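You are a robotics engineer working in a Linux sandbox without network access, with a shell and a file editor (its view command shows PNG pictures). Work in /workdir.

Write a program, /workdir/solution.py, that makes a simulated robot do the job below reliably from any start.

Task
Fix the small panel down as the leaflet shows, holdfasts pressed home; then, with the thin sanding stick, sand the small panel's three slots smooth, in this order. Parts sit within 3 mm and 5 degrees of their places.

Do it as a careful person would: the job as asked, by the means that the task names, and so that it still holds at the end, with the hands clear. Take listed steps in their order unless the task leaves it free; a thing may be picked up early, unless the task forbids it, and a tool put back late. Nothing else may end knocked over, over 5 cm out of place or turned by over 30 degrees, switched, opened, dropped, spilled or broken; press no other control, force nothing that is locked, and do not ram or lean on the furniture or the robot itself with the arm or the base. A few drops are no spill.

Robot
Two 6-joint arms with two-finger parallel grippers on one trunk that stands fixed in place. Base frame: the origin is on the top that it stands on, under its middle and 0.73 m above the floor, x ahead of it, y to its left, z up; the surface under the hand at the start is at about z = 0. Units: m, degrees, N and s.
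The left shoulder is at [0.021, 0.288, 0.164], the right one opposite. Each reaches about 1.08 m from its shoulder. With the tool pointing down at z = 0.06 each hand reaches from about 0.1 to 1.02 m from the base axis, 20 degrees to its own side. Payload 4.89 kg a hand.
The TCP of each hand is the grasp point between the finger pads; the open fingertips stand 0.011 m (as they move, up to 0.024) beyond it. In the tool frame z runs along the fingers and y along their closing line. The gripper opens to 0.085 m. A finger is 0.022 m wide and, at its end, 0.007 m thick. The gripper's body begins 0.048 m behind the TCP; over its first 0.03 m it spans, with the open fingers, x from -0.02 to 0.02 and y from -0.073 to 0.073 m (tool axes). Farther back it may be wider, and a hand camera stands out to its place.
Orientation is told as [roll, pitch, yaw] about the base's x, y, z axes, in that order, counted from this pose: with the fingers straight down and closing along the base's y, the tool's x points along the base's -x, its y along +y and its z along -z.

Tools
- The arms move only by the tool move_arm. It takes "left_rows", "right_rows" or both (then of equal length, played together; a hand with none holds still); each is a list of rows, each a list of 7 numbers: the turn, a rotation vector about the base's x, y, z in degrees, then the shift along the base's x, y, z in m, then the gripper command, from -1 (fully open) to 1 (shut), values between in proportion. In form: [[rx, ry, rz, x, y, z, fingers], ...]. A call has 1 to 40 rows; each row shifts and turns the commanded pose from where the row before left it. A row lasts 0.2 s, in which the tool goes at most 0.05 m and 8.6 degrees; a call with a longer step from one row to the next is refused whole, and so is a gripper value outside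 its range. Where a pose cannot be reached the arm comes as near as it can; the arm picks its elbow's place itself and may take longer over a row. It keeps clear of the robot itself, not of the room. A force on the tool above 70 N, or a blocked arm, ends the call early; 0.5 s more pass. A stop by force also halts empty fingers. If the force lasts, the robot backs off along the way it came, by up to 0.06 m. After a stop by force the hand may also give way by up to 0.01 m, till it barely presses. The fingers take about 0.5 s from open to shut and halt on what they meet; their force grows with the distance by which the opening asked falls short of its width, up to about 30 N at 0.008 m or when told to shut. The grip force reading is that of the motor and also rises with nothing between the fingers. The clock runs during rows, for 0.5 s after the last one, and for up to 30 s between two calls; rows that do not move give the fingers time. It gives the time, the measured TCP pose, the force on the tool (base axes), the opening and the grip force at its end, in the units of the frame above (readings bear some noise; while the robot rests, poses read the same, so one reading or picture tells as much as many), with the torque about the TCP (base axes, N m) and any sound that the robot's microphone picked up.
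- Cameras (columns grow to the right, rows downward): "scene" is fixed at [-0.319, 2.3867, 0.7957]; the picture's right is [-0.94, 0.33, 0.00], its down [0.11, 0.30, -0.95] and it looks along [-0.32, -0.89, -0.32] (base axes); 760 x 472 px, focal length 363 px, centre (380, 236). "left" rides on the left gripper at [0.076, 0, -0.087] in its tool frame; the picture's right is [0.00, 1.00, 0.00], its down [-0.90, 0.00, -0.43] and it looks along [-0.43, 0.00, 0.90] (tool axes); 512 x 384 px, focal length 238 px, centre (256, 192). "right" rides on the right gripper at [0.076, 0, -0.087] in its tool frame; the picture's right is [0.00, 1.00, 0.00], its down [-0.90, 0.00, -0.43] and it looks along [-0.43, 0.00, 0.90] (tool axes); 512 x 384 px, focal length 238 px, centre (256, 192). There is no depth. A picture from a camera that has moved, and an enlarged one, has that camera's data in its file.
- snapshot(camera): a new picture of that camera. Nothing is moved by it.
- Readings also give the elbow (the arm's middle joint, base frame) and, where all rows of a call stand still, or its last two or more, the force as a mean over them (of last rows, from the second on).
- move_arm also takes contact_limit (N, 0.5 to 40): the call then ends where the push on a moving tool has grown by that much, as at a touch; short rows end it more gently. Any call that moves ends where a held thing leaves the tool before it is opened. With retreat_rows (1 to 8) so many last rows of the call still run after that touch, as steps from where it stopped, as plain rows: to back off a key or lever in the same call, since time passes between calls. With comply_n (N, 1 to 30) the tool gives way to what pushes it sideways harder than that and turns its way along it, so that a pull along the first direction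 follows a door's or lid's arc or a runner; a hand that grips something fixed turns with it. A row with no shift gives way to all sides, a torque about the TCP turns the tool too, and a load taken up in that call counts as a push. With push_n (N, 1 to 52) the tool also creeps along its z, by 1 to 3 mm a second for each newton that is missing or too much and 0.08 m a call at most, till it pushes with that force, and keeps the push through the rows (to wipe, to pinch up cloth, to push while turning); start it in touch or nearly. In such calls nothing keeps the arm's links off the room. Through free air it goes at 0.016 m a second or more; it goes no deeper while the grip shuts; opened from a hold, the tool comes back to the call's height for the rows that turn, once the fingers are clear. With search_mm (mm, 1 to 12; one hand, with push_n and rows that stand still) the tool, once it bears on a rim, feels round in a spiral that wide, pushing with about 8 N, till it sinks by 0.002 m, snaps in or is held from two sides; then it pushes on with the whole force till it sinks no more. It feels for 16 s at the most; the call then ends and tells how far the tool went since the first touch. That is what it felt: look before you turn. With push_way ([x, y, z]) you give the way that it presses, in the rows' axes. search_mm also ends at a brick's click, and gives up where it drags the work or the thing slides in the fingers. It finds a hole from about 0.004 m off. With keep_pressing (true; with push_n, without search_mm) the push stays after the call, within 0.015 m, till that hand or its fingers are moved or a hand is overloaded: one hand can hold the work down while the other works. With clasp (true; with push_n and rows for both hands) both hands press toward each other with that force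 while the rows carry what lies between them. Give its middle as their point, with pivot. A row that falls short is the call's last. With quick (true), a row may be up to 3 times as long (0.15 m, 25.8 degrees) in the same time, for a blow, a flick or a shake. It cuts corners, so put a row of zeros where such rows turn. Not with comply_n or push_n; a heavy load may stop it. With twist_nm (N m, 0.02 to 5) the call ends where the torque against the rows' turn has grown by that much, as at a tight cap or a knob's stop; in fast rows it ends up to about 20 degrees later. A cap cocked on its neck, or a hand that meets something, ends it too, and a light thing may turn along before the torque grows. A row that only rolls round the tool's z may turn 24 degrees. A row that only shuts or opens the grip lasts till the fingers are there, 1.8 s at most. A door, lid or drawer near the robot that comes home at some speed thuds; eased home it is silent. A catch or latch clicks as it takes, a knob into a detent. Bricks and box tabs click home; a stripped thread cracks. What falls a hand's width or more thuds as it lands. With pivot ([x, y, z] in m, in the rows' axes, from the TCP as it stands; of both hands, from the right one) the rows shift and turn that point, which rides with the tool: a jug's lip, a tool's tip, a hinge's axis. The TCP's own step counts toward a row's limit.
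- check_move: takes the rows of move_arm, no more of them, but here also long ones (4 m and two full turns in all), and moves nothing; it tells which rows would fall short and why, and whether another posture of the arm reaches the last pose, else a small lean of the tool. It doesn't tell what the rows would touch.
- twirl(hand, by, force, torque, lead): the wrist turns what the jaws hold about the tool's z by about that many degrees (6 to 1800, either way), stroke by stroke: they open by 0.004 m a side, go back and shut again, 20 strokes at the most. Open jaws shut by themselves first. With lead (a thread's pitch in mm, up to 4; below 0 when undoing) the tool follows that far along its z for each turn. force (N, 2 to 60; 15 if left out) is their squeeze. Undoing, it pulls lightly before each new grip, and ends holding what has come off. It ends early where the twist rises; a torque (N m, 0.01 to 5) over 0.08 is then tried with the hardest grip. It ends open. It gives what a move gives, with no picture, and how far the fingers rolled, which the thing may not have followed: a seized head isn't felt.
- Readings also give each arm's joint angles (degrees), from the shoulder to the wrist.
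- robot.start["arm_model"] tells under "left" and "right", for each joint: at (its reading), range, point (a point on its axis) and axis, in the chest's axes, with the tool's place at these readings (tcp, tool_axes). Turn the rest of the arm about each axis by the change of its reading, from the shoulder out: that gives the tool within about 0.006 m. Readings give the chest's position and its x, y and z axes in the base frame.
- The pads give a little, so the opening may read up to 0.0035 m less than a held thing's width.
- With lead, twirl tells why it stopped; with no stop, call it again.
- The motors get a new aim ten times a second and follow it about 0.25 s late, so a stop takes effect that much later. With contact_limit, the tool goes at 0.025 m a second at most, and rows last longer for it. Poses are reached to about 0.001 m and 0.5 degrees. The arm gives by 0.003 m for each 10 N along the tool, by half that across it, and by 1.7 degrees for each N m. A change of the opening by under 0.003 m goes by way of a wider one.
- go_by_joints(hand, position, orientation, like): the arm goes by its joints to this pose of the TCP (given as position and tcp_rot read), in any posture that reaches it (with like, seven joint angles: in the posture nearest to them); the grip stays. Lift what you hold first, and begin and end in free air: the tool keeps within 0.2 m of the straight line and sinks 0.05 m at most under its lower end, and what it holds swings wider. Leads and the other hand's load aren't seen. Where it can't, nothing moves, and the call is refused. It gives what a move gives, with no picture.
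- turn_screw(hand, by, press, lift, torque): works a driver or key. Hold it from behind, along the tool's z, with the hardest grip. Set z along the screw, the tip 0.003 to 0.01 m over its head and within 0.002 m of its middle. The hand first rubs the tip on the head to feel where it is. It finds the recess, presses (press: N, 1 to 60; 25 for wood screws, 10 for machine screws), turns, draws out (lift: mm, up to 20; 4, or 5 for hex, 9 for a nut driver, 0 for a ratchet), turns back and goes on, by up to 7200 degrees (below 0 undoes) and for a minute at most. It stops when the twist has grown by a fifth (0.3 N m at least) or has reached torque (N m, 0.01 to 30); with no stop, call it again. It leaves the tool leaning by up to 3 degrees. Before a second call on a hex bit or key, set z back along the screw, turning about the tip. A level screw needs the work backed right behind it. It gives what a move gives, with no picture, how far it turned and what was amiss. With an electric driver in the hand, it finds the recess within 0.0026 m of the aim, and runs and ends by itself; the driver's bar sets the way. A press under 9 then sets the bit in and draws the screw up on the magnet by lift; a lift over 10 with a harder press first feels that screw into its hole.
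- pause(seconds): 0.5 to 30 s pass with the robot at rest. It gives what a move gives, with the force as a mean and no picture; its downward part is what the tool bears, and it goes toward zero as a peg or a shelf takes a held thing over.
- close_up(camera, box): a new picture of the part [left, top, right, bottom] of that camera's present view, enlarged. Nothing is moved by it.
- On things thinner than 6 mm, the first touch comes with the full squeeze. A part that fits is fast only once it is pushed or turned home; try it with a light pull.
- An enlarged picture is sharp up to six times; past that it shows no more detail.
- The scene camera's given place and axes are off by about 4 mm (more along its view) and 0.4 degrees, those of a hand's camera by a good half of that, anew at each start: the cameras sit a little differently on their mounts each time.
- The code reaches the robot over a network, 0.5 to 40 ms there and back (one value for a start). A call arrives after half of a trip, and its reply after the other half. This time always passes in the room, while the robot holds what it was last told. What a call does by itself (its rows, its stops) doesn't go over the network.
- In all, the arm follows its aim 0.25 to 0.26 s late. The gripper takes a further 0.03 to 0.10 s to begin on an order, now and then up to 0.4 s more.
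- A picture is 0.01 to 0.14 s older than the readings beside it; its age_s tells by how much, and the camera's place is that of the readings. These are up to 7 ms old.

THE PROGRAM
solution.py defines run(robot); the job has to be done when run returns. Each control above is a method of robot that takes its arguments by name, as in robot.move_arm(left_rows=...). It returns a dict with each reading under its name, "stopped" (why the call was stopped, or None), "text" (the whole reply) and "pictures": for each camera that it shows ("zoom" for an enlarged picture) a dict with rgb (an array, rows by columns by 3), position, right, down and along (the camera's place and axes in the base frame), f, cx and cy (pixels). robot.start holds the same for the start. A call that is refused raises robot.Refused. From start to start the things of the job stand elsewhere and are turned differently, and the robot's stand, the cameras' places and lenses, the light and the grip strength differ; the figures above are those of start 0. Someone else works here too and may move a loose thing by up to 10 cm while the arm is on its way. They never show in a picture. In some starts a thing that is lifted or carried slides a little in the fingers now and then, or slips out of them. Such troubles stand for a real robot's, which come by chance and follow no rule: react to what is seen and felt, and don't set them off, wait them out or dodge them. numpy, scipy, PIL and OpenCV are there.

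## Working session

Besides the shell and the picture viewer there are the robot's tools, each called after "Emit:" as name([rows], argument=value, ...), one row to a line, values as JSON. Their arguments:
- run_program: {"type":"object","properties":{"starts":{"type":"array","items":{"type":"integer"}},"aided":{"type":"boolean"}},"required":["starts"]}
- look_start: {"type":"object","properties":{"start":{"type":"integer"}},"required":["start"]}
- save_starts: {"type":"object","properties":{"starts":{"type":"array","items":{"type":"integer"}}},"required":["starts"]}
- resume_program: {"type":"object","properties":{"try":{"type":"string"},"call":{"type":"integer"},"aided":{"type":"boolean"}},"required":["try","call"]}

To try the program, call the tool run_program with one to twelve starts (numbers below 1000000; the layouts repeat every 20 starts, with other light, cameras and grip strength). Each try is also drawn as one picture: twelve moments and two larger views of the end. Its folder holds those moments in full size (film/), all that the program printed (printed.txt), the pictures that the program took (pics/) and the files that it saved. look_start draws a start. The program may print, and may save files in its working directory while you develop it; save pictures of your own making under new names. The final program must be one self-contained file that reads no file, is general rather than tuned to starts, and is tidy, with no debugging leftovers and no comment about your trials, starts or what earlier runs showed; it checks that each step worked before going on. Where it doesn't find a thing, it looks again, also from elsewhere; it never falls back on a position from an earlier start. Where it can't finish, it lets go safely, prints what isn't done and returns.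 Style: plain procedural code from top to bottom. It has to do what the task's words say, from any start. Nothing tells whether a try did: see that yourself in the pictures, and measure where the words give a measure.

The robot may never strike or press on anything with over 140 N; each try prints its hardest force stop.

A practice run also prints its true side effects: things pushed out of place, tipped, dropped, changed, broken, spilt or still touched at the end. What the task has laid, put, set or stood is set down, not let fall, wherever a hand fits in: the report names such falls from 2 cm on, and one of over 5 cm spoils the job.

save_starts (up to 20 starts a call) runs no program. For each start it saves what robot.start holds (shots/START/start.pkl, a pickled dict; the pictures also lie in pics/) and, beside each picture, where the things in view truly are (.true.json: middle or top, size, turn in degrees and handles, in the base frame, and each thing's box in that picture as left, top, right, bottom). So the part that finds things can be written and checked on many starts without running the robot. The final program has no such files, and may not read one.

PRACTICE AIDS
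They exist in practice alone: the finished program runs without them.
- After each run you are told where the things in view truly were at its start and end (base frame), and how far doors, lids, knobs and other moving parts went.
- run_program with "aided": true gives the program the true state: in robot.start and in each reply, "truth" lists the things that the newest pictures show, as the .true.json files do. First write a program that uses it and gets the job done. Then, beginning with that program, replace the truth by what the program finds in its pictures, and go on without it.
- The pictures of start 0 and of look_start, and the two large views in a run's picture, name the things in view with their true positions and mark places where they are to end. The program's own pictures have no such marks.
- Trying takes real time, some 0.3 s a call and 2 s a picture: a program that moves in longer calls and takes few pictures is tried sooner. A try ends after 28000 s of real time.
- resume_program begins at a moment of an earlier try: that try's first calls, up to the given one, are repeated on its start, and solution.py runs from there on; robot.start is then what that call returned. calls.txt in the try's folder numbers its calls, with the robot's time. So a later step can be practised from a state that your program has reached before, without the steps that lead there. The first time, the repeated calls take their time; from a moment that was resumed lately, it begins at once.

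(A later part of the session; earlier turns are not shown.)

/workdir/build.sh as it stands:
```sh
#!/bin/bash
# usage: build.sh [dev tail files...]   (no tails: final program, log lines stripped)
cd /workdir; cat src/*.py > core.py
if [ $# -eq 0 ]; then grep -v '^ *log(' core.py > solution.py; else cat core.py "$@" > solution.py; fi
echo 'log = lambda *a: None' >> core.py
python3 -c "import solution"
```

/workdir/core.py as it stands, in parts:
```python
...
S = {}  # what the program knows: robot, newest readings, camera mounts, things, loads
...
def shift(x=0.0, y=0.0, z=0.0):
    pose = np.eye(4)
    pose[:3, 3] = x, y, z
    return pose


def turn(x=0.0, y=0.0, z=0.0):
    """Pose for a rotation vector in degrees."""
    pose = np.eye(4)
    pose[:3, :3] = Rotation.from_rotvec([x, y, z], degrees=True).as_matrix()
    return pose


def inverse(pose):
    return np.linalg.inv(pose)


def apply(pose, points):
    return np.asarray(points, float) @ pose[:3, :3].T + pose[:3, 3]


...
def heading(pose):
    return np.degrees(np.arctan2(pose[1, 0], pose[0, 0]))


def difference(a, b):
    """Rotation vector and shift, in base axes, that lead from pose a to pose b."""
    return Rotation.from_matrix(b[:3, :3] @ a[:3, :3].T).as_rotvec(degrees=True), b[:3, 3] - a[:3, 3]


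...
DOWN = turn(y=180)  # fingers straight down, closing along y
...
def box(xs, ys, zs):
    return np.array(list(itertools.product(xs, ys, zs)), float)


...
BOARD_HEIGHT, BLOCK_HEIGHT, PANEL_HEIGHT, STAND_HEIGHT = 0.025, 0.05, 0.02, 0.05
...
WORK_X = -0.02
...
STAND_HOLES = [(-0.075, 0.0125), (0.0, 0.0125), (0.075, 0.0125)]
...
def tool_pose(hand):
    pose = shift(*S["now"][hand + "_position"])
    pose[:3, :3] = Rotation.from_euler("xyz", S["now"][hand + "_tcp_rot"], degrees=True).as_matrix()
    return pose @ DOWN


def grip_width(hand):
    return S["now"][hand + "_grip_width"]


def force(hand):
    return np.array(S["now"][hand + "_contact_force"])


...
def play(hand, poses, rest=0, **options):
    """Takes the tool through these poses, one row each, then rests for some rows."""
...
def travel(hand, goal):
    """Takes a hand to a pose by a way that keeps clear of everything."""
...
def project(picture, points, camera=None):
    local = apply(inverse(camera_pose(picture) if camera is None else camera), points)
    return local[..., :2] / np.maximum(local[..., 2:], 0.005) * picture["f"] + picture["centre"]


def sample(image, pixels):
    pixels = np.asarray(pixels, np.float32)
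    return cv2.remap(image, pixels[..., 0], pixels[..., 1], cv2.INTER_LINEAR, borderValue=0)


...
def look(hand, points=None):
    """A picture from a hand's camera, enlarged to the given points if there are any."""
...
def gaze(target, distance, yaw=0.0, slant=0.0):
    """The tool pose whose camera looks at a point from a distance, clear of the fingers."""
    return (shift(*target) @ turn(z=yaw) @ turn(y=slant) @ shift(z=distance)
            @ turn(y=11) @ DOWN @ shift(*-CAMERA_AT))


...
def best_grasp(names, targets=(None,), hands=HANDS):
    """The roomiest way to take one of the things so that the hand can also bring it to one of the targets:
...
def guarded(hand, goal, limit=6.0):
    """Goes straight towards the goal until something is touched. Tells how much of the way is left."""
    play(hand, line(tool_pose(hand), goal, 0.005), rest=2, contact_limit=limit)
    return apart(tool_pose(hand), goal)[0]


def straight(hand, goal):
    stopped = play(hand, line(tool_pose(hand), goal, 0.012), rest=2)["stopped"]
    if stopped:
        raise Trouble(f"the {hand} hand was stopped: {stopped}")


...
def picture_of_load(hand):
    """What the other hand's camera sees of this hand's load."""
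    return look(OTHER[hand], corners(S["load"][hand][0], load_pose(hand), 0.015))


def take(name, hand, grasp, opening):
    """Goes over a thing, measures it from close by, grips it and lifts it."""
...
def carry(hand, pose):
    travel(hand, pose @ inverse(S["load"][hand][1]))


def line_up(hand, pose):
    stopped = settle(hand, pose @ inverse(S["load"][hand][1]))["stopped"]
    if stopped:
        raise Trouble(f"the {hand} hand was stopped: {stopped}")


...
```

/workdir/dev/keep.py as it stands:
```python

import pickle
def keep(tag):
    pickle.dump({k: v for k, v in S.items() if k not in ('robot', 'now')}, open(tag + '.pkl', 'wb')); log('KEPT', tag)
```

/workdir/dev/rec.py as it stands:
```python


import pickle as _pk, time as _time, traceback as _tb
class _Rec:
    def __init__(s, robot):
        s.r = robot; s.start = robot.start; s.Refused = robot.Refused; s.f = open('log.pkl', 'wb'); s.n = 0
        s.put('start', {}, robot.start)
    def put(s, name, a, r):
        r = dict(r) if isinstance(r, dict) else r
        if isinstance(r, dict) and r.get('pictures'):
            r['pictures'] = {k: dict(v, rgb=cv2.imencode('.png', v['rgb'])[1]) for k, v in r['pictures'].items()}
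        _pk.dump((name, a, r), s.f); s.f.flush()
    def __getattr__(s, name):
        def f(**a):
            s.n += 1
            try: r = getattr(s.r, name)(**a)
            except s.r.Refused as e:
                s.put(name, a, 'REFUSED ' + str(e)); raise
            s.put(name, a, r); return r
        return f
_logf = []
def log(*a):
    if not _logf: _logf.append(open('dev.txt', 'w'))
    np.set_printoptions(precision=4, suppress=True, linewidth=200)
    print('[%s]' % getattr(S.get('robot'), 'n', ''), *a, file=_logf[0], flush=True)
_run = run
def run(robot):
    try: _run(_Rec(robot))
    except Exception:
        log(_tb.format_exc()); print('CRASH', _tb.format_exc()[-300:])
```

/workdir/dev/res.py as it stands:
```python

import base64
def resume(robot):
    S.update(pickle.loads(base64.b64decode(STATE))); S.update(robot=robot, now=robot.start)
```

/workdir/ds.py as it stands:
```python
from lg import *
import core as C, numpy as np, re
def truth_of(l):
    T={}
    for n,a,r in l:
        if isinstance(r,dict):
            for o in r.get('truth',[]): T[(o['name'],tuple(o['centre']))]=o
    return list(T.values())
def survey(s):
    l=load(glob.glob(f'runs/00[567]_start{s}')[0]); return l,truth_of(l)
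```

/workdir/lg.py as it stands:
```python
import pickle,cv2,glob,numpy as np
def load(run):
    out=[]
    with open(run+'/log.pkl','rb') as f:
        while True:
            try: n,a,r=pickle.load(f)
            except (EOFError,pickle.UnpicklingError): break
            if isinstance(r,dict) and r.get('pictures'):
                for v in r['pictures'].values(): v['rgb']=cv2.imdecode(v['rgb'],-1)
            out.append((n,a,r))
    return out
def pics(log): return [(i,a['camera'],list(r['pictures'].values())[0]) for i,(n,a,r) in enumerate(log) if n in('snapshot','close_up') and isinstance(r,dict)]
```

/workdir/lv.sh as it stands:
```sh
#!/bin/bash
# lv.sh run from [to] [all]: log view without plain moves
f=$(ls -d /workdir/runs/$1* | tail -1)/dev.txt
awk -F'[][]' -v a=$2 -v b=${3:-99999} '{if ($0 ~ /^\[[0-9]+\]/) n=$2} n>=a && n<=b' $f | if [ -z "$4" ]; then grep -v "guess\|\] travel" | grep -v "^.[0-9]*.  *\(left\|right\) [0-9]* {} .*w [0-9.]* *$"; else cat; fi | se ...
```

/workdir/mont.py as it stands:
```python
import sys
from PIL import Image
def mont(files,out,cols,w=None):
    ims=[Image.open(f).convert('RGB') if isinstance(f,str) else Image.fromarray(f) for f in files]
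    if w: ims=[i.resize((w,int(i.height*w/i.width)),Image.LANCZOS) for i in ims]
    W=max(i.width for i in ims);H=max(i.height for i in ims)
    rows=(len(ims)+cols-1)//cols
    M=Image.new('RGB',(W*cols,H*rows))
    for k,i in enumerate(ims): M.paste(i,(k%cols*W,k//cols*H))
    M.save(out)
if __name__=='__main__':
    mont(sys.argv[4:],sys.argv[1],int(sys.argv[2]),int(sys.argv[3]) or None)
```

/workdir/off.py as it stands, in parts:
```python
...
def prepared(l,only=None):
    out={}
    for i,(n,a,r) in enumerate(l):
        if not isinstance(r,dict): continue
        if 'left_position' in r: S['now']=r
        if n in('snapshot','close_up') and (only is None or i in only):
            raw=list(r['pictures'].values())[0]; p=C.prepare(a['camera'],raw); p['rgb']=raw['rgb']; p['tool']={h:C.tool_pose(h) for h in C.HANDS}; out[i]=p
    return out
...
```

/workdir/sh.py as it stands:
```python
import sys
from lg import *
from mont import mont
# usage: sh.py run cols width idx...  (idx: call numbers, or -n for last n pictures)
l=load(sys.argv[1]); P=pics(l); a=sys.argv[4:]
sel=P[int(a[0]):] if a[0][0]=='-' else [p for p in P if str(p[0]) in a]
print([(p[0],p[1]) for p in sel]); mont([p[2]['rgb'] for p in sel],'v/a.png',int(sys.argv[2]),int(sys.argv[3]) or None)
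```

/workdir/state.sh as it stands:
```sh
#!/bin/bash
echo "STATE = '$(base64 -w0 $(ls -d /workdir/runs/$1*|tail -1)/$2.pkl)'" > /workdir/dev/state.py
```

```bash
cd /workdir; ./lv.sh 014 100 | grep -v "contact_limit\|check\|confirm" | cut -c1-200
```

```text
[100] right 7 {'push_n': 15, 'push_way': [0, 0, -1]} [ 0.3151 -0.0118 0.0719] F [-2.9 -2.2 12.1] w 0.0558 
[100] pushed (([-0.1526, -0.1508, 0.0533]), ([-0.0001, 0.0003, -0.0006]))
[104] grasp ('panel', 'left', ([-0.2404, -0.0959, -0.9659]), ([ 0.0057, -0.033 , 0.0272]), 0.054) 0.015242982767437569
[118] before closing 0.8008298755186722
[121] in hand panel 0.71 (([0.1944, 0.3232, 0.0215]), ([-0.0001, -0.0007, 0.0018]))
[124] in hand panel 0.77 (([-0.3316, -0.1543, 0.0897]), ([ 0.0002, 0.0002, -0.0002]))
[129] lowered (([ 0.0742, -0.0215, 0.0784]), ([-0.0001, -0. , 0.0014]))
[130] left 7 {'push_n': 15, 'push_way': [0, 0, -1]} [0.3215 0.0641 0.1021] F [-3.8 3.9 12. ] w 0.0439 
[130] pushed (([0.0743, 0.0785, 0.0783]), ([-0.0001, -0.0001, 0.0013]))
[136] KEPT panel
[136] grasp ('holdfast', 'right', ([-0.0073, 0.0012, -1. ]), ([-0.0013, 0.0189, 0.072 ]), 0.032) 0.019106095835437417
[150] before closing 0.10714285714285714
[150] TROUBLE the holdfast is not between the fingers
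[179] things [('board', ([0.3356, 0.0969, 0.025 ]), (-0.0)), ('leaflet', ([0.5757, 0.2397, 0. ]), (-4.9)), ('leaflet 2', ([ 0.6456, -0.729 , 0. ]), (0.3)), ('stand', ([ 0.5143, -0.2326, 0. ]), (-54.9)
[179] grasp ('holdfast', 'right', ([-0.0042, 0.0007, -1. ]), ([-0.001, 0.019, 0.072]), 0.032) 0.018919661716063588
[195] before closing 0.8625
[198] in hand holdfast 0.82 (([0.1247, 0.8063, 0.0572]), ([-0. , -0.0008, 0.0046]))
[198] meeting [ 0.42 -0.3338 0.0775] [0. 0.4226 0.9063] [-1. 0. -0.]
[200] right 20 {} [ 0.4212 -0.3132 0.1305] F [-0.3 -0.2 -0.7] w 0.0001 ['stopped in row 16 (right hand): the held thing left the tool']
[200] TROUBLE the right hand did not get through: stopped in row 16 (right hand): the held thing left the tool
[229] things [('board', ([0.3356, 0.0969, 0.025 ]), (-0.0)), ('leaflet', ([0.5757, 0.2397, 0. ]), (-4.9)), ('leaflet 2', ([ 0.6456, -0.729 , 0. ]), (0.3)), ('stand', ([ 0.5143, -0.2325, 0. ]), (-54.9)
[229] grasp ('holdfast', 'right', ([ 0.0066, 0.0166, -0.9998]), ([-0.001, 0.019, 0.072]), 0.032) 0.018418577256865944
[245] before closing 0.8024691358024691
[248] in hand holdfast 0.83 (([ 0.0771, -0.0234, -0.0175]), ([-0.0002, 0.0002, 0.003 ]))
[248] meeting [ 0.35 -0.2338 0.0775] [0. 0.4226 0.9063] [-1. 0. -0.]
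[254] in hand holdfast 0.86 (([-1.3396, -2.0749, -3.3408]), ([-0.0001, 0.0016, -0.0044]))
[269] in hand holdfast 0.96 (([ 1.1397, 0.1313, -1.1795]), ([-0.0002, 0.0035, 0.0019]))
[274] watch right (0.3, -105, 55)
[278] in hand holdfast 0.94 (([ 0.6548, -0.2434, 0.2913]), ([ 0.001 , 0.0012, -0.0015]))
[284] in hand holdfast 0.92 (([-0.1403, 0.0513, -0.1314]), ([-0.0004, -0.0003, -0.0001]))
[289] lowered (([-0.3311, -0.2297, -0.0691]), ([ 0.0002, -0.0004, -0.0002]))
[300] left 10 {'push_n': 30} [0.4178 0.1956 0.1523] F [-4.6 1.2 29.2] w 0.0 
[309] seated (([ 0.1119, -0.002 , -0.0886]), ([ 0.0004, -0. , 0.0001]))
[309] grasp ('holdfast 2', 'left', ([ 0.0029, 0.0084, -1. ]), ([-0.0009, -0.019 , 0.072 ]), 0.032) 0.0025762086731342324
[325] before closing 0.7625
[328] in hand holdfast 2 0.83 (([ 0.6367, -0.1938, 0.0695]), ([-0.0011, 0.0004, 0.0043]))
[328] meeting [ 0.35 -0.1387 0.0986] [ 0. -0.766 0.6428] [-1. 0. 0.]
[334] in hand holdfast 2 0.75 (([ 1.0373, -2.1451, 1.578 ]), ([-0.0004, -0.0023, -0.002 ]))
[350] in hand holdfast 2 0.86 (([-0.9539, 1.6954, -1.082 ]), ([-0.0003, -0.0006, -0.0007]))
[354] right 40 {} [ 0.3733 -0.1619 0.2789] F [-0.4 0.4 -0.2] w 0.0 ['heard: thud', 'stopped in row 15 (right hand): the held thing left the tool']
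[354] TROUBLE the right hand did not get through: stopped in row 15 (right hand): the held thing left the tool
[381] things [('board', ([0.3356, 0.0969, 0.025 ]), (-0.0)), ('leaflet', ([0.5757, 0.2397, 0. ]), (-4.9)), ('leaflet 2', ([ 0.6456, -0.729 , 0. ]), (0.3)), ('stand', ([ 0.5142, -0.2327, 0. ]), (-54.9)
[381] grasp ('holdfast 2', 'right', ([ 0.0365, 0.1731, -0.9842]), ([0.0033, 0.0207, 0.072 ]), 0.032) 0.00867851990254736
[395] before closing 0.7209345648502554
[398] in hand holdfast 2 0.76 (([-0.2443, -4.6158, -0.5924]), ([-0.0005, -0.0012, 0.0097]))
[398] meeting [ 0.28 -0.2338 0.0775] [0. 0.4226 0.9063] [-0.866 -0.4532 0.2113]
[404] in hand holdfast 2 0.68 (([ 3.6296, 0.5014, -5.1708]), ([-0.0066, 0.0094, -0.0031]))
[417] in hand holdfast 2 0.83 (([ 0.3073, -0.7526, 1.3881]), ([ 0.0026, -0.0001, -0.0013]))
[422] watch right (0.3, -105, 55)
[426] in hand holdfast 2 0.88 (([-0.1116, -0.3296, 0.1435]), ([ 0.0009, -0.0001, 0.0008]))
[432] in hand holdfast 2 0.87 (([-0.1136, 0.002 , 0.1674]), ([ 0.0002, -0.0002, 0.0003]))
[437] lowered (([ 0.0768, -0.1027, -0.0351]), ([0.0006, 0.0006, 0.0007]))
[448] left 10 {'push_n': 30} [ 0.4172 -0.003 0.152 ] F [-5.5 4.5 28.3] w 0.0002 
[457] seated (([-0.0826, -0.136 , -0.8897]), ([ 0.0003, -0.0004, 0.0004]))
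[461] KEPT fixed
[461] grasp ('stick', 'left', ([-0.001 , -0.0104, -0.9999]), ([0. , 0. , 0.158]), 0.038) 0.014790542650429367
[476] before closing 0.8448275862068966
[479] in hand stick 0.79 (([-2.7535, 5.7232, 0.2043]), ([-0.0062, -0.0028, -0.0011]))
[480] watch right (0.3, -90, 55)
[484] in hand stick 0.6 (([ 2.7049, -4.5503, 0.1214]), ([0.0029, 0.0016, 0.0012]))
[498] KEPT in
```

View /workdir/runs/014_start0/film.png

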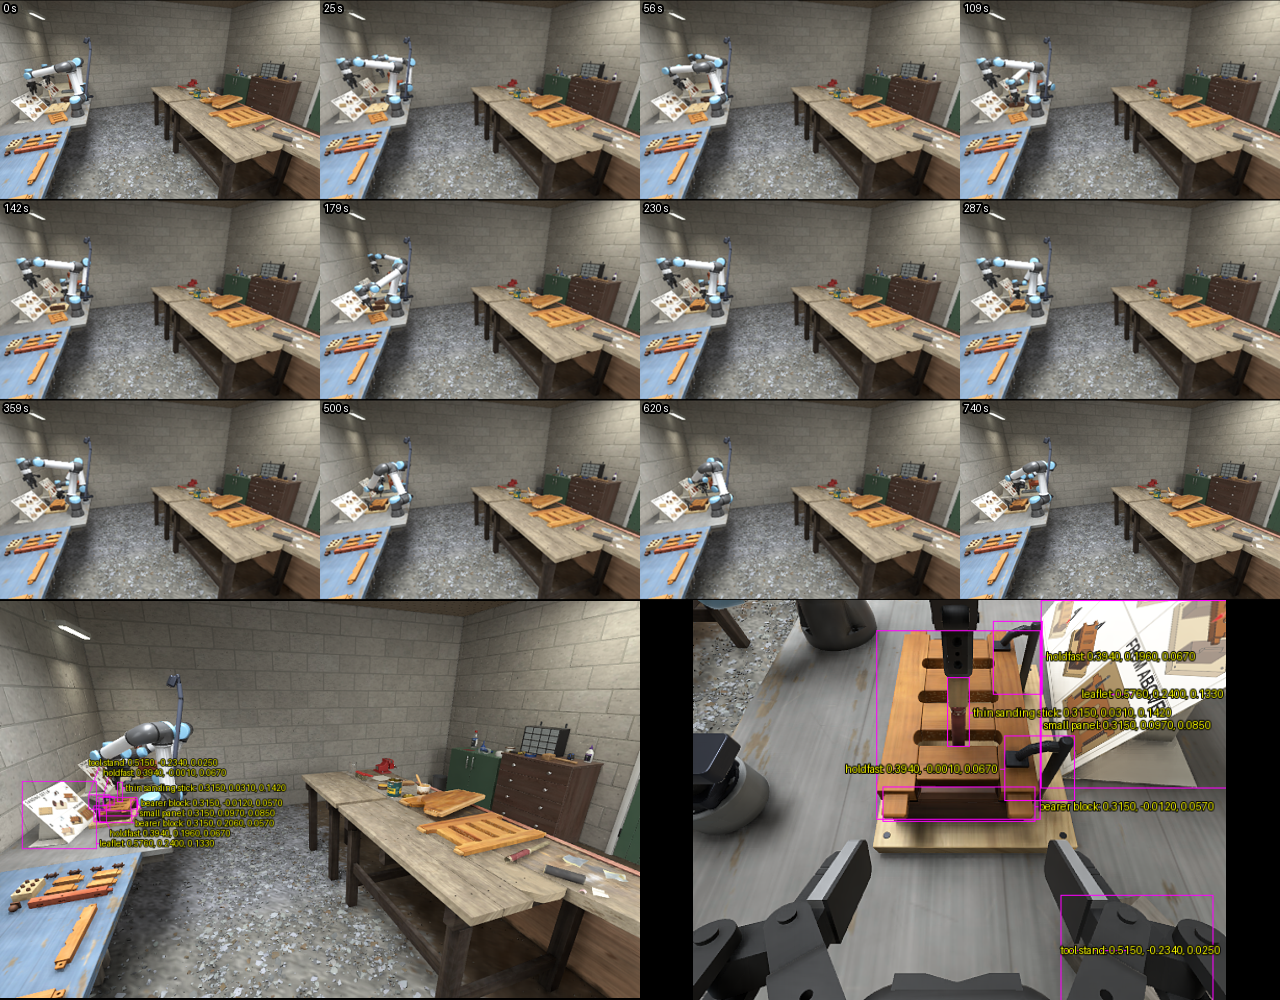

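```bash
cd /workdir; python3 sh.py runs/014_start0 3 600 -6; ./lv.sh 014 484 999 all; tail -3 runs/014_start0/calls.txt | cut -c1-200
```

```text
[(479, 'left'), (483, 'right'), (484, 'left'), (495, 'right'), (496, 'right'), (498, 'right')]
[484] in hand stick 0.6 (([ 2.7049, -4.5503, 0.1214]), ([0.0029, 0.0016, 0.0012]))
[485] travel right [ 0.398 -0.48 0.4001] margin 0.03 rows 16 top 0.40009695139143586 ends 0.10185227000999948 0.10185227000999957
[486] right 18 {} [ 0.3977 -0.4803 0.3991] F [-0.4 -0.2 0.6] w 0.0851 
[487] travel left [0.3156 0.0321 0.2726] margin 0.03 rows 10 top 0.28 ends 0.09828284377513913 0.039992548486142344
[488] left 12 {} [0.3145 0.0315 0.2729] F [ 0. -0.3 -0.1] w 0.0149 
[489] travel right [ 0.3156 -0.135 0.1949] margin 0.03 rows 16 top 0.38624220390861946 ends 0.10185227000999962 0.07626423956346225
[490] right 18 {} [ 0.3163 -0.1352 0.1941] F [ 0.2 -0.2 0.9] w 0.0851 
[491] left 3 {} [0.316 0.0322 0.2719] F [ 0.2 0. -0.2] w 0.0149 
[492] left 3 {} [0.3159 0.032 0.2728] F [ 0.4 0.4 -0.3] w 0.0149 
[493] left 3 {} [0.3159 0.032 0.2728] F [-0.2 0. 0.4] w 0.0149 
[494] left 3 {} [0.3158 0.032 0.2727] F [-0.4 -0.1 -0.6] w 0.0149 
[497] left 17 {'contact_limit': 4} [0.3153 0.0321 0.202 ] F [-0.3 0.1 0.4] w 0.0149 
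[498] KEPT in
496 735.5 s close_up
497 739.5 s move_arm
498 739.6 s close_up
```

View /workdir/v/a.png

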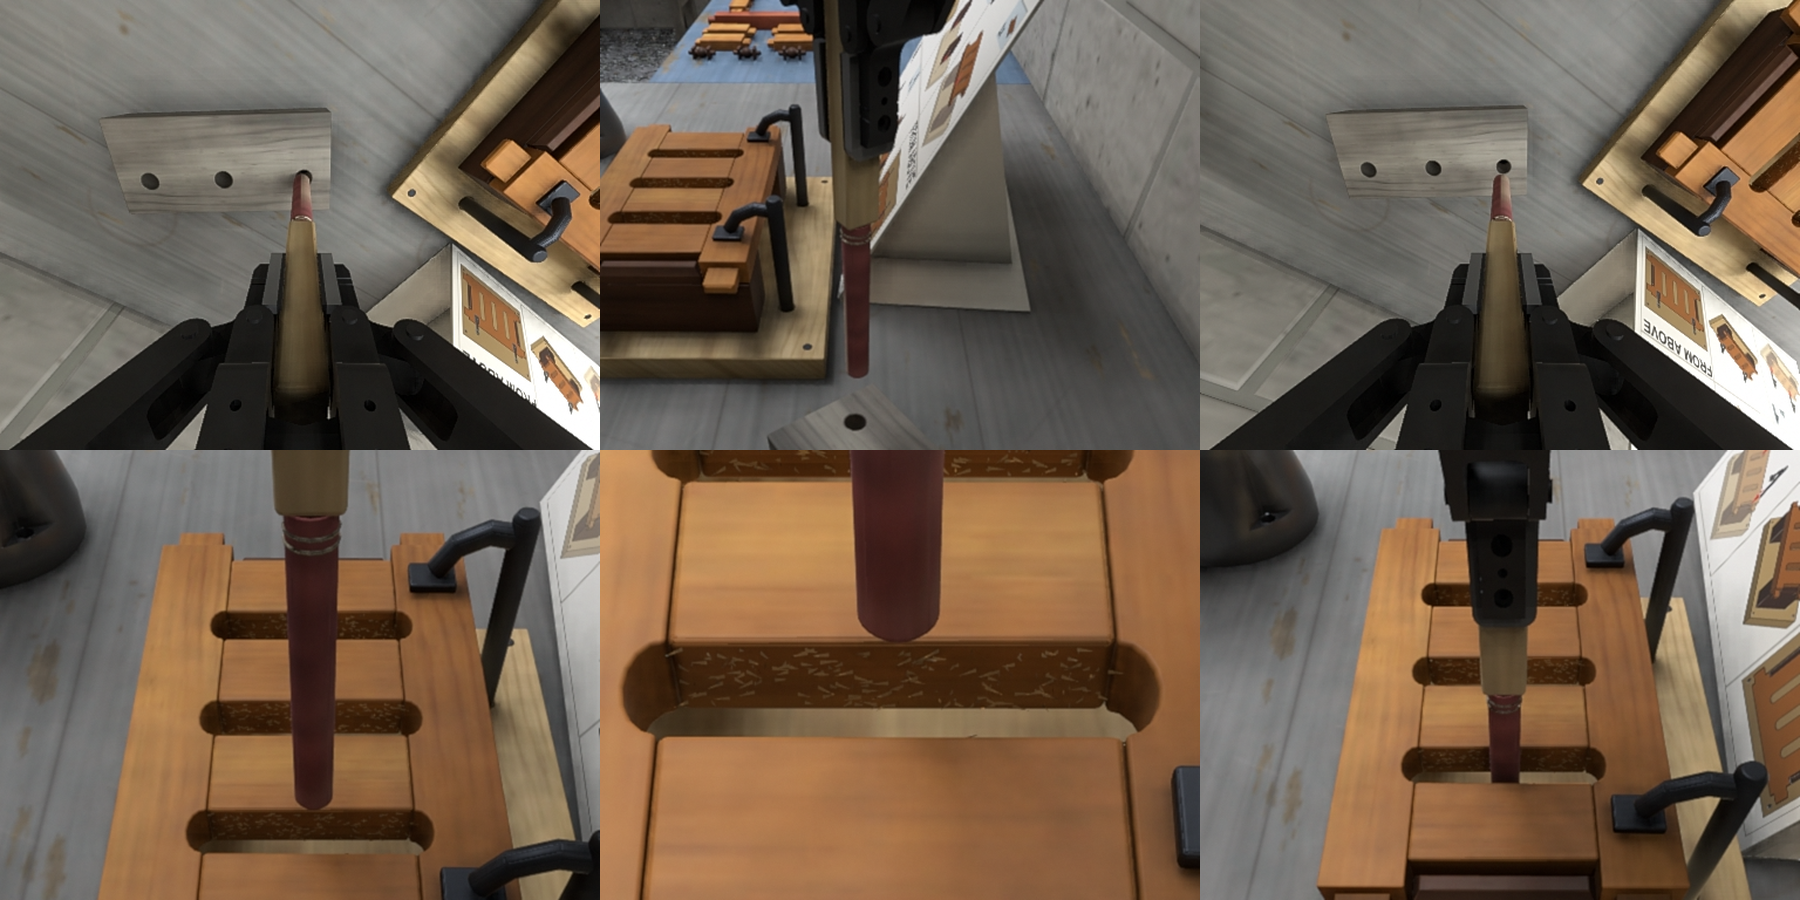

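```bash
cd /workdir; ./state.sh 014 in; cat > dev/t6.py <<'E'

def run(robot):
    resume(robot)
    h = 'left'
    P = S['things']['board'] @ shift(WORK_X, 0, BLOCK_HEIGHT)
    T0 = tool_pose(h)
    at = lambda x, y, z: shift(*(P[:3, :3] @ [x, y, z])) @ T0
    wall = lambda y: look('right', apply(P, box((-0.05, 0.05), (y,), (0, 0.02))))
    def rd(tag): log(tag, (tool_pose(h)[:3, 3] - T0[:3, 3]) * 1000, difference(T0, tool_pose(h))[0], force(h), S['now']['left_wrist_torque'], grip_width(h), S['now']['text'].split('\n')[-3:] if 0 else '')
    for k in range(4):
        play(h, [shift(y=0.0015) @ tool_pose(h)], rest=5); rd('step')
    play(h, [tool_pose(h)], rest=8, push_n=3, push_way=[0, 1, 0]); rd('push3')
    wall(-0.055)
    for rep in range(3):
        now = tool_pose(h)
        ps = [shift(z=z) @ now for z in (0.012, 0.024, 0.012, 0, -0.012, 0) * 2]
        play(h, ps, push_n=3, push_way=[0, 1, 0]); rd('axial')
        back = tool_pose(h)
        play(h, [at(0, 0, 0), at(0.018, 0, 0), at(0.035, 0, 0)], rest=2); wall(-0.055)
        play(h, [at(0.018, 0, 0), at(0, 0, 0), at(0, 0.003, 0)], rest=2)
        play(h, [tool_pose(h)], rest=6, push_n=3, push_way=[0, 1, 0]); rd('push3')
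    for rep in range(3):
        now = tool_pose(h)
        play(h, [shift(x=x) @ now for x in (-0.01, -0.02, -0.03)], push_n=3, push_way=[0, 1, 0]); rd('length'); wall(-0.055)
        now = tool_pose(h)
        play(h, [shift(x=x) @ now for x in (0.01, 0.02, 0.03)], push_n=3, push_way=[0, 1, 0]); rd('length'); wall(-0.055)
    play(h, [at(0, 0, 0)], rest=2); straight(h, at(0, 0, 0.075)); picture_of_load(h); wall(-0.055)
E
./build.sh dev/keep.py dev/state.py dev/res.py dev/t6.py dev/rec.py
```

```text
(no output)
```

Emit:
resume_program(try="runs/014_start0", call=497)

```text
start 0: the program ran to its end; ended at 789 s after 37 calls; force stops 2, the hardest at 86 N; side effects: none; picture: runs/015_start0/film.png
truly, at the start (base frame, m): bearer block middle [0.234, -0.114, 0.032], turned -112.0 degrees; bearer block middle [0.297, -0.23, 0.032], turned -91.0 degrees; small panel middle [0.271, 0.441, 0.01], turned -68.0 degrees; holdfast middle [0.539, -0.067, 0.009], turned 161.0 degrees; holdfast middle [0.324, -0.32, 0.009], turned -99.0 degrees; thin sanding stick middle [0.482, -0.165, 0.108], turned -132.0 degrees; leaflet middle [0.576, 0.24, 0.133], turned -95.0 degrees; tool stand middle [0.515, -0.233, 0.025], turned -55.0 degrees; leaflet middle [0.644, -0.725, 0.133], turned -90.0 degrees
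truly, at the end (base frame, m): bearer block middle [0.315, 0.206, 0.057], turned 90.0 degrees; bearer block middle [0.315, -0.012, 0.057], turned -90.0 degrees; small panel middle [0.315, 0.096, 0.085], turned -90.0 degrees; holdfast middle [0.443, -0.075, 0.027], turned -63.0 degrees; thin sanding stick middle [0.482, -0.165, 0.108], turned -132.0 degrees; leaflet middle [0.576, 0.24, 0.133], turned -95.0 degrees; tool stand middle [0.515, -0.233, 0.025], turned -55.0 degrees
```

```bash
cd /workdir; ./state.sh 010 panel; cat > dev/lead.py <<'E'

def lead(robot):
    resume(robot)
    P = S['things']['board'] @ shift(WORK_X, 0, BLOCK_HEIGHT)
    S['things']['stick'] = S['things']['stand'] @ shift(*STAND_HOLES[0], 0.008) @ turn(z=90)
    name, hand, grasp, opening, _ = best_grasp(['stick'], hands=['left'])
    take(name, hand, grasp, opening)
    S['load'][hand] = name, inverse(grasp)
    straight(hand, shift(z=0.04) @ tool_pose(hand))
    G = S['load'][hand][1]
    T = P @ shift(0, -0.066, 0.04) @ turn(z=90 * round(heading(DOWN @ G) / 90))
    carry(hand, T)
    travel('right', gaze(apply(P, (0, -0.055, 0.01)), 0.3, -90, 42))
    line_up(hand, T)
    picture_of_load(hand)
    guarded(hand, shift(z=-0.07) @ tool_pose(hand), 4)
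E
sed -i 's/resume(robot)/lead(robot)/' dev/t6.py
./build.sh dev/keep.py dev/state.py dev/res.py dev/lead.py dev/t6.py dev/rec.py
```

```text
(no output)
```

Emit:
resume_program(try="runs/010_start0", call=132)

```text
start 0: the program ran to its end; ended at 319 s after 68 calls; force stops 0; side effects: none; picture: runs/016_start0/film.png
truly, at the start (base frame, m): bearer block middle [0.234, -0.114, 0.032], turned -112.0 degrees; bearer block middle [0.297, -0.23, 0.032], turned -91.0 degrees; small panel middle [0.271, 0.441, 0.01], turned -68.0 degrees; holdfast middle [0.539, -0.067, 0.009], turned 161.0 degrees; holdfast middle [0.324, -0.32, 0.009], turned -99.0 degrees; thin sanding stick middle [0.482, -0.165, 0.108], turned -132.0 degrees; leaflet middle [0.576, 0.24, 0.133], turned -95.0 degrees; tool stand middle [0.515, -0.233, 0.025], turned -55.0 degrees; leaflet middle [0.644, -0.725, 0.133], turned -90.0 degrees
truly, at the end (base frame, m): bearer block middle [0.315, 0.206, 0.057], turned 90.0 degrees; bearer block middle [0.315, -0.012, 0.057], turned -90.0 degrees; small panel middle [0.316, 0.098, 0.085], turned -90.0 degrees; holdfast middle [0.539, -0.067, 0.009], turned 161.0 degrees; thin sanding stick middle [0.312, 0.032, 0.22], turned 163.0 degrees; tool stand middle [0.515, -0.234, 0.025], turned -55.0 degrees; leaflet middle [0.576, 0.24, 0.133], turned -95.0 degrees
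```

```bash
cd /workdir; ./lv.sh 016 28 999 | cut -c1-220; python3 sh.py runs/016_start0 4 480 -12
```

```text
[31] left 17 {'contact_limit': 4} [0.315 0.0308 0.2032] F [ 0. 0.2 -0.6] w 0.0148 
[32] step [ 0. 0.9 -0.2] [0. 0. 0.] [ 0.1 0.3 -0.9] [0.03, 0.0, -0.02] 0.0148 
[33] step [-0.3 3. -0.6] [-0.2 0. -0.0003] [-1.2 -2.1 0. ] [-0.12, -0.03, -0.01] 0.0148 
[34] step [-0.6 4.3 -0.7] [-0.3 0. -0.0005] [ 0.4 -1.1 -0.2] [-0.16, -0.03, 0.02] 0.0148 
[35] step [ 0.2 5.9 -1. ] [-0.3 0.1 -0.0003] [-0.8 -1.4 0.7] [-0.22, 0.02, -0.01] 0.0148 
[36] left 9 {'push_n': 3, 'push_way': [0, 1, 0]} [0.3152 0.0372 0.2023] F [-0.6 -2.7 -0.6] w 0.0148 
[36] push3 [ 0.2 6.4 -0.9] [-0.5 0.1 -0.0004] [-0.6 -2.7 -0.6] [-0.35, 0.02, -0.01] 0.0148 
[38] left 12 {'push_n': 3, 'push_way': [0, 1, 0]} [0.3148 0.038 0.2021] F [ 1. -4. -0.6] w 0.0148 
[38] axial [-0.2 7.2 -1.1] [-0.7 0.3 0.0006] [ 1. -4. -0.6] [-0.39, -0.05, 0.02] 0.0148 
[42] left 7 {'push_n': 3, 'push_way': [0, 1, 0]} [0.3149 0.0367 0.2033] F [ 0.8 -1.6 -1.1] w 0.0148 
[42] push3 [-0.1 5.9 0.1] [-0.4 -0.1 -0.001] [ 0.8 -1.6 -1.1] [-0.23, -0.09, 0.01] 0.0148 
[43] left 12 {'push_n': 3, 'push_way': [0, 1, 0]} [0.3145 0.0377 0.2034] F [ 0.5 -3.1 0.2] w 0.0148 
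[43] axial [-0.5 6.9 0.2] [-0.6 0. -0.001] [ 0.5 -3.1 0.2] [-0.4, -0.06, 0.02] 0.0148 
[47] left 7 {'push_n': 3, 'push_way': [0, 1, 0]} [0.3157 0.0369 0.2029] F [ 0. -1.9 -0.5] w 0.0148 
[47] push3 [ 0.7 6.1 -0.3] [-0.3 0.3 0.0003] [ 0. -1.9 -0.5] [-0.27, 0.05, 0.05] 0.0148 
[48] left 12 {'push_n': 3, 'push_way': [0, 1, 0]} [0.3151 0.0376 0.2024] F [-0.2 -2.3 -0.6] w 0.0148 
[48] axial [ 0.1 6.8 -0.8] [-0.6001 0.0995 0.0995] [-0.2 -2.3 -0.6] [-0.32, 0.05, -0.04] 0.0148 
[52] left 7 {'push_n': 3, 'push_way': [0, 1, 0]} [0.3146 0.0371 0.2039] F [-0.3 -2. -0.2] w 0.0148 
[52] push3 [-0.4 6.3 0.7] [-0.3998 -0.2003 0.0986] [-0.3 -2. -0.2] [-0.24, 0.04, 0.05] 0.0148 
[53] left 3 {'push_n': 3, 'push_way': [0, 1, 0]} [0.2844 0.0373 0.2036] F [ 1.2 -2.6 0.4] w 0.0148 
[53] length [-30.6 6.5 0.4] [-0.4996 -0.5004 0.0969] [ 1.2 -2.6 0.4] [-0.32, -0.09, -0.05] 0.0148 
[55] left 3 {'push_n': 3, 'push_way': [0, 1, 0]} [0.3138 0.0377 0.2032] F [-1.7 -4.1 -0.5] w 0.0148 
[55] length [-1.2 6.9 0. ] [-0.6001 0.0995 0.0995] [-1.7 -4.1 -0.5] [-0.34, 0.11, -0.01] 0.0148 
[57] left 3 {'push_n': 3, 'push_way': [0, 1, 0]} [0.2844 0.0375 0.2035] F [ 0.7 -2.3 -0.9] w 0.0148 
[57] length [-30.6 6.7 0.3] [-0.4996 -0.5004 0.0969] [ 0.7 -2.3 -0.9] [-0.32, -0.12, 0.01] 0.0148 
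[59] left 3 {'push_n': 3, 'push_way': [0, 1, 0]} [0.3141 0.0374 0.2028] F [-1.5 -2.5 0.2] w 0.0148 
[59] length [-0.9 6.6 -0.4] [-0.5001 0.0996 0.0996] [-1.5 -2.5 0.2] [-0.3, 0.11, 0.0] 0.0148 
[61] left 3 {'push_n': 3, 'push_way': [0, 1, 0]} [0.2845 0.0374 0.2033] F [-0.3 -3.7 0. ] w 0.0148 
[61] length [-30.5 6.6 0.1] [-0.3996 -0.4003 0.0979] [-0.3 -3.7 0. ] [-0.27, -0.08, 0.02] 0.0148 
[63] left 3 {'push_n': 3, 'push_way': [0, 1, 0]} [0.3145 0.0379 0.2033] F [-1.7 -4.3 0. ] w 0.0148 
[63] length [-0.5 7.1 0.1] [-0.6001 0.0995 0.0995] [-1.7 -4.3 0. ] [-0.36, 0.14, 0.0] 0.0148 
[(37, 'right'), (40, 'right'), (45, 'right'), (50, 'right'), (54, 'right'), (56, 'right'), (58, 'right'), (60, 'right'), (62, 'right'), (64, 'right'), (67, 'right'), (68, 'right')]
```

View /workdir/v/a.png

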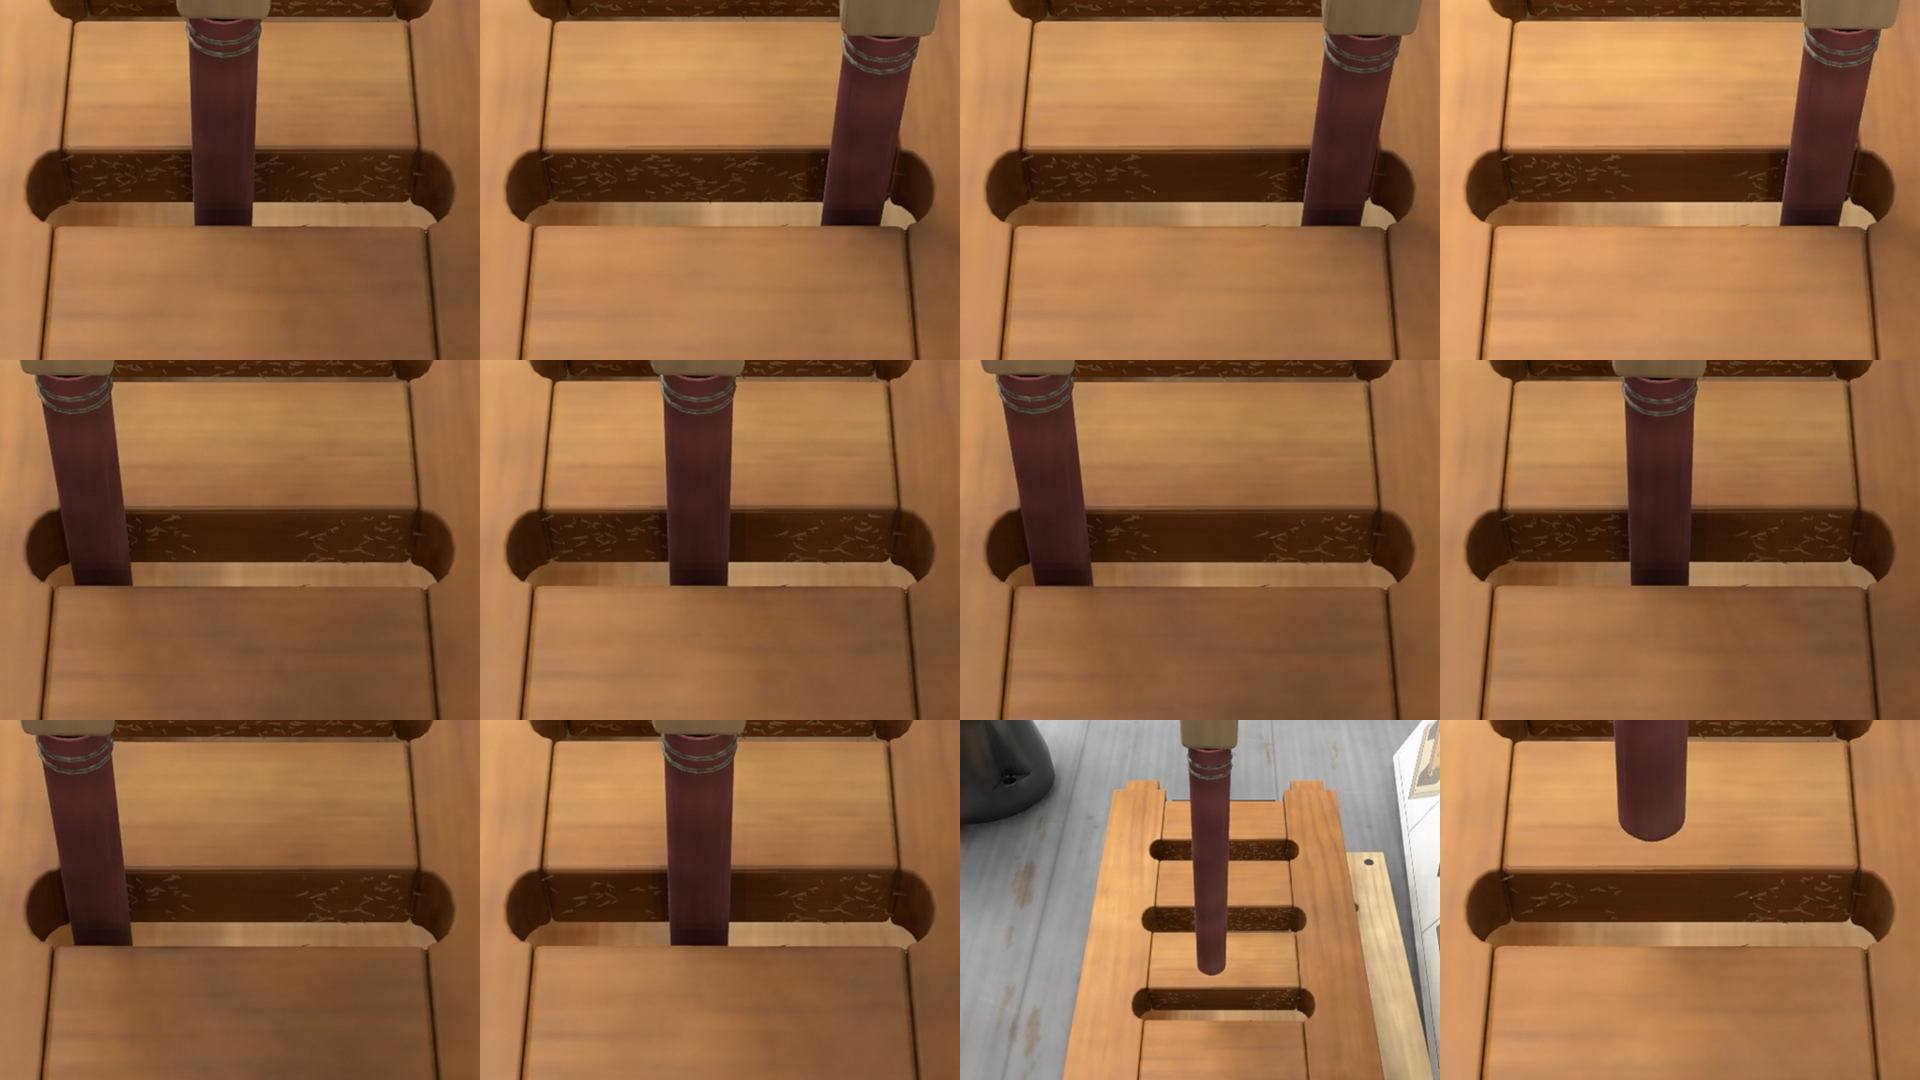

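```bash
cd /workdir
cat > t9.py <<'E'
from off import *
from mont import mont
l=load('runs/016_start0'); st=pickle.load(open('runs/010_start0/panel.pkl','rb')); S.update(st); S['now']=l[0][2]
P=S['things']['board']@C.shift(C.WORK_X,0,0.05)
pics=prepared(l,{37,45,67,68})
out=[]
for i,p in pics.items():
  for y in ((-0.055,) if i!=67 else (-0.055,0.011,0.077)):
    xs,zs=np.arange(-0.046,0.046,0.00025),np.arange(0.023,-0.003,-0.00025)
    X,Z=np.meshgrid(xs,zs); W=C.apply(P,np.dstack([X,np.full_like(X,y),Z])); px=C.project(p,W)
    im=C.sample(p['rgb'],px); lg=C.sample(p['log'],px)
    g=cv2.GaussianBlur(lg.mean(2),(0,0),1); th=g-cv2.morphologyEx(g,cv2.MORPH_OPEN,np.ones((11,11)))
    inner=(abs(X)<0.040)&(Z>0.003)&(Z<0.017)
    print(i,y,[ (th[inner]>t).mean().round(4) for t in (0.06,0.1,0.15,0.2)])
    out+= [np.clip(im*2.0,0,255).astype(np.uint8),np.dstack([np.clip(th*800,0,255)]*2+[inner*60]).astype(np.uint8)]
mont(out,'v/a.png',2,736)
E
python3 t9.py
```

```text
37 -0.055 [np.float64(0.3013), np.float64(0.2306), np.float64(0.174), np.float64(0.1327)]
45 -0.055 [np.float64(0.1956), np.float64(0.16), np.float64(0.1257), np.float64(0.0975)]
67 -0.055 [np.float64(0.1725), np.float64(0.1155), np.float64(0.0633), np.float64(0.0329)]
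67 0.011 [np.float64(0.3025), np.float64(0.2177), np.float64(0.1391), np.float64(0.0709)]
67 0.077 [np.float64(0.2161), np.float64(0.1482), np.float64(0.09), np.float64(0.0472)]
68 -0.055 [np.float64(0.1782), np.float64(0.1417), np.float64(0.1077), np.float64(0.0815)]
```

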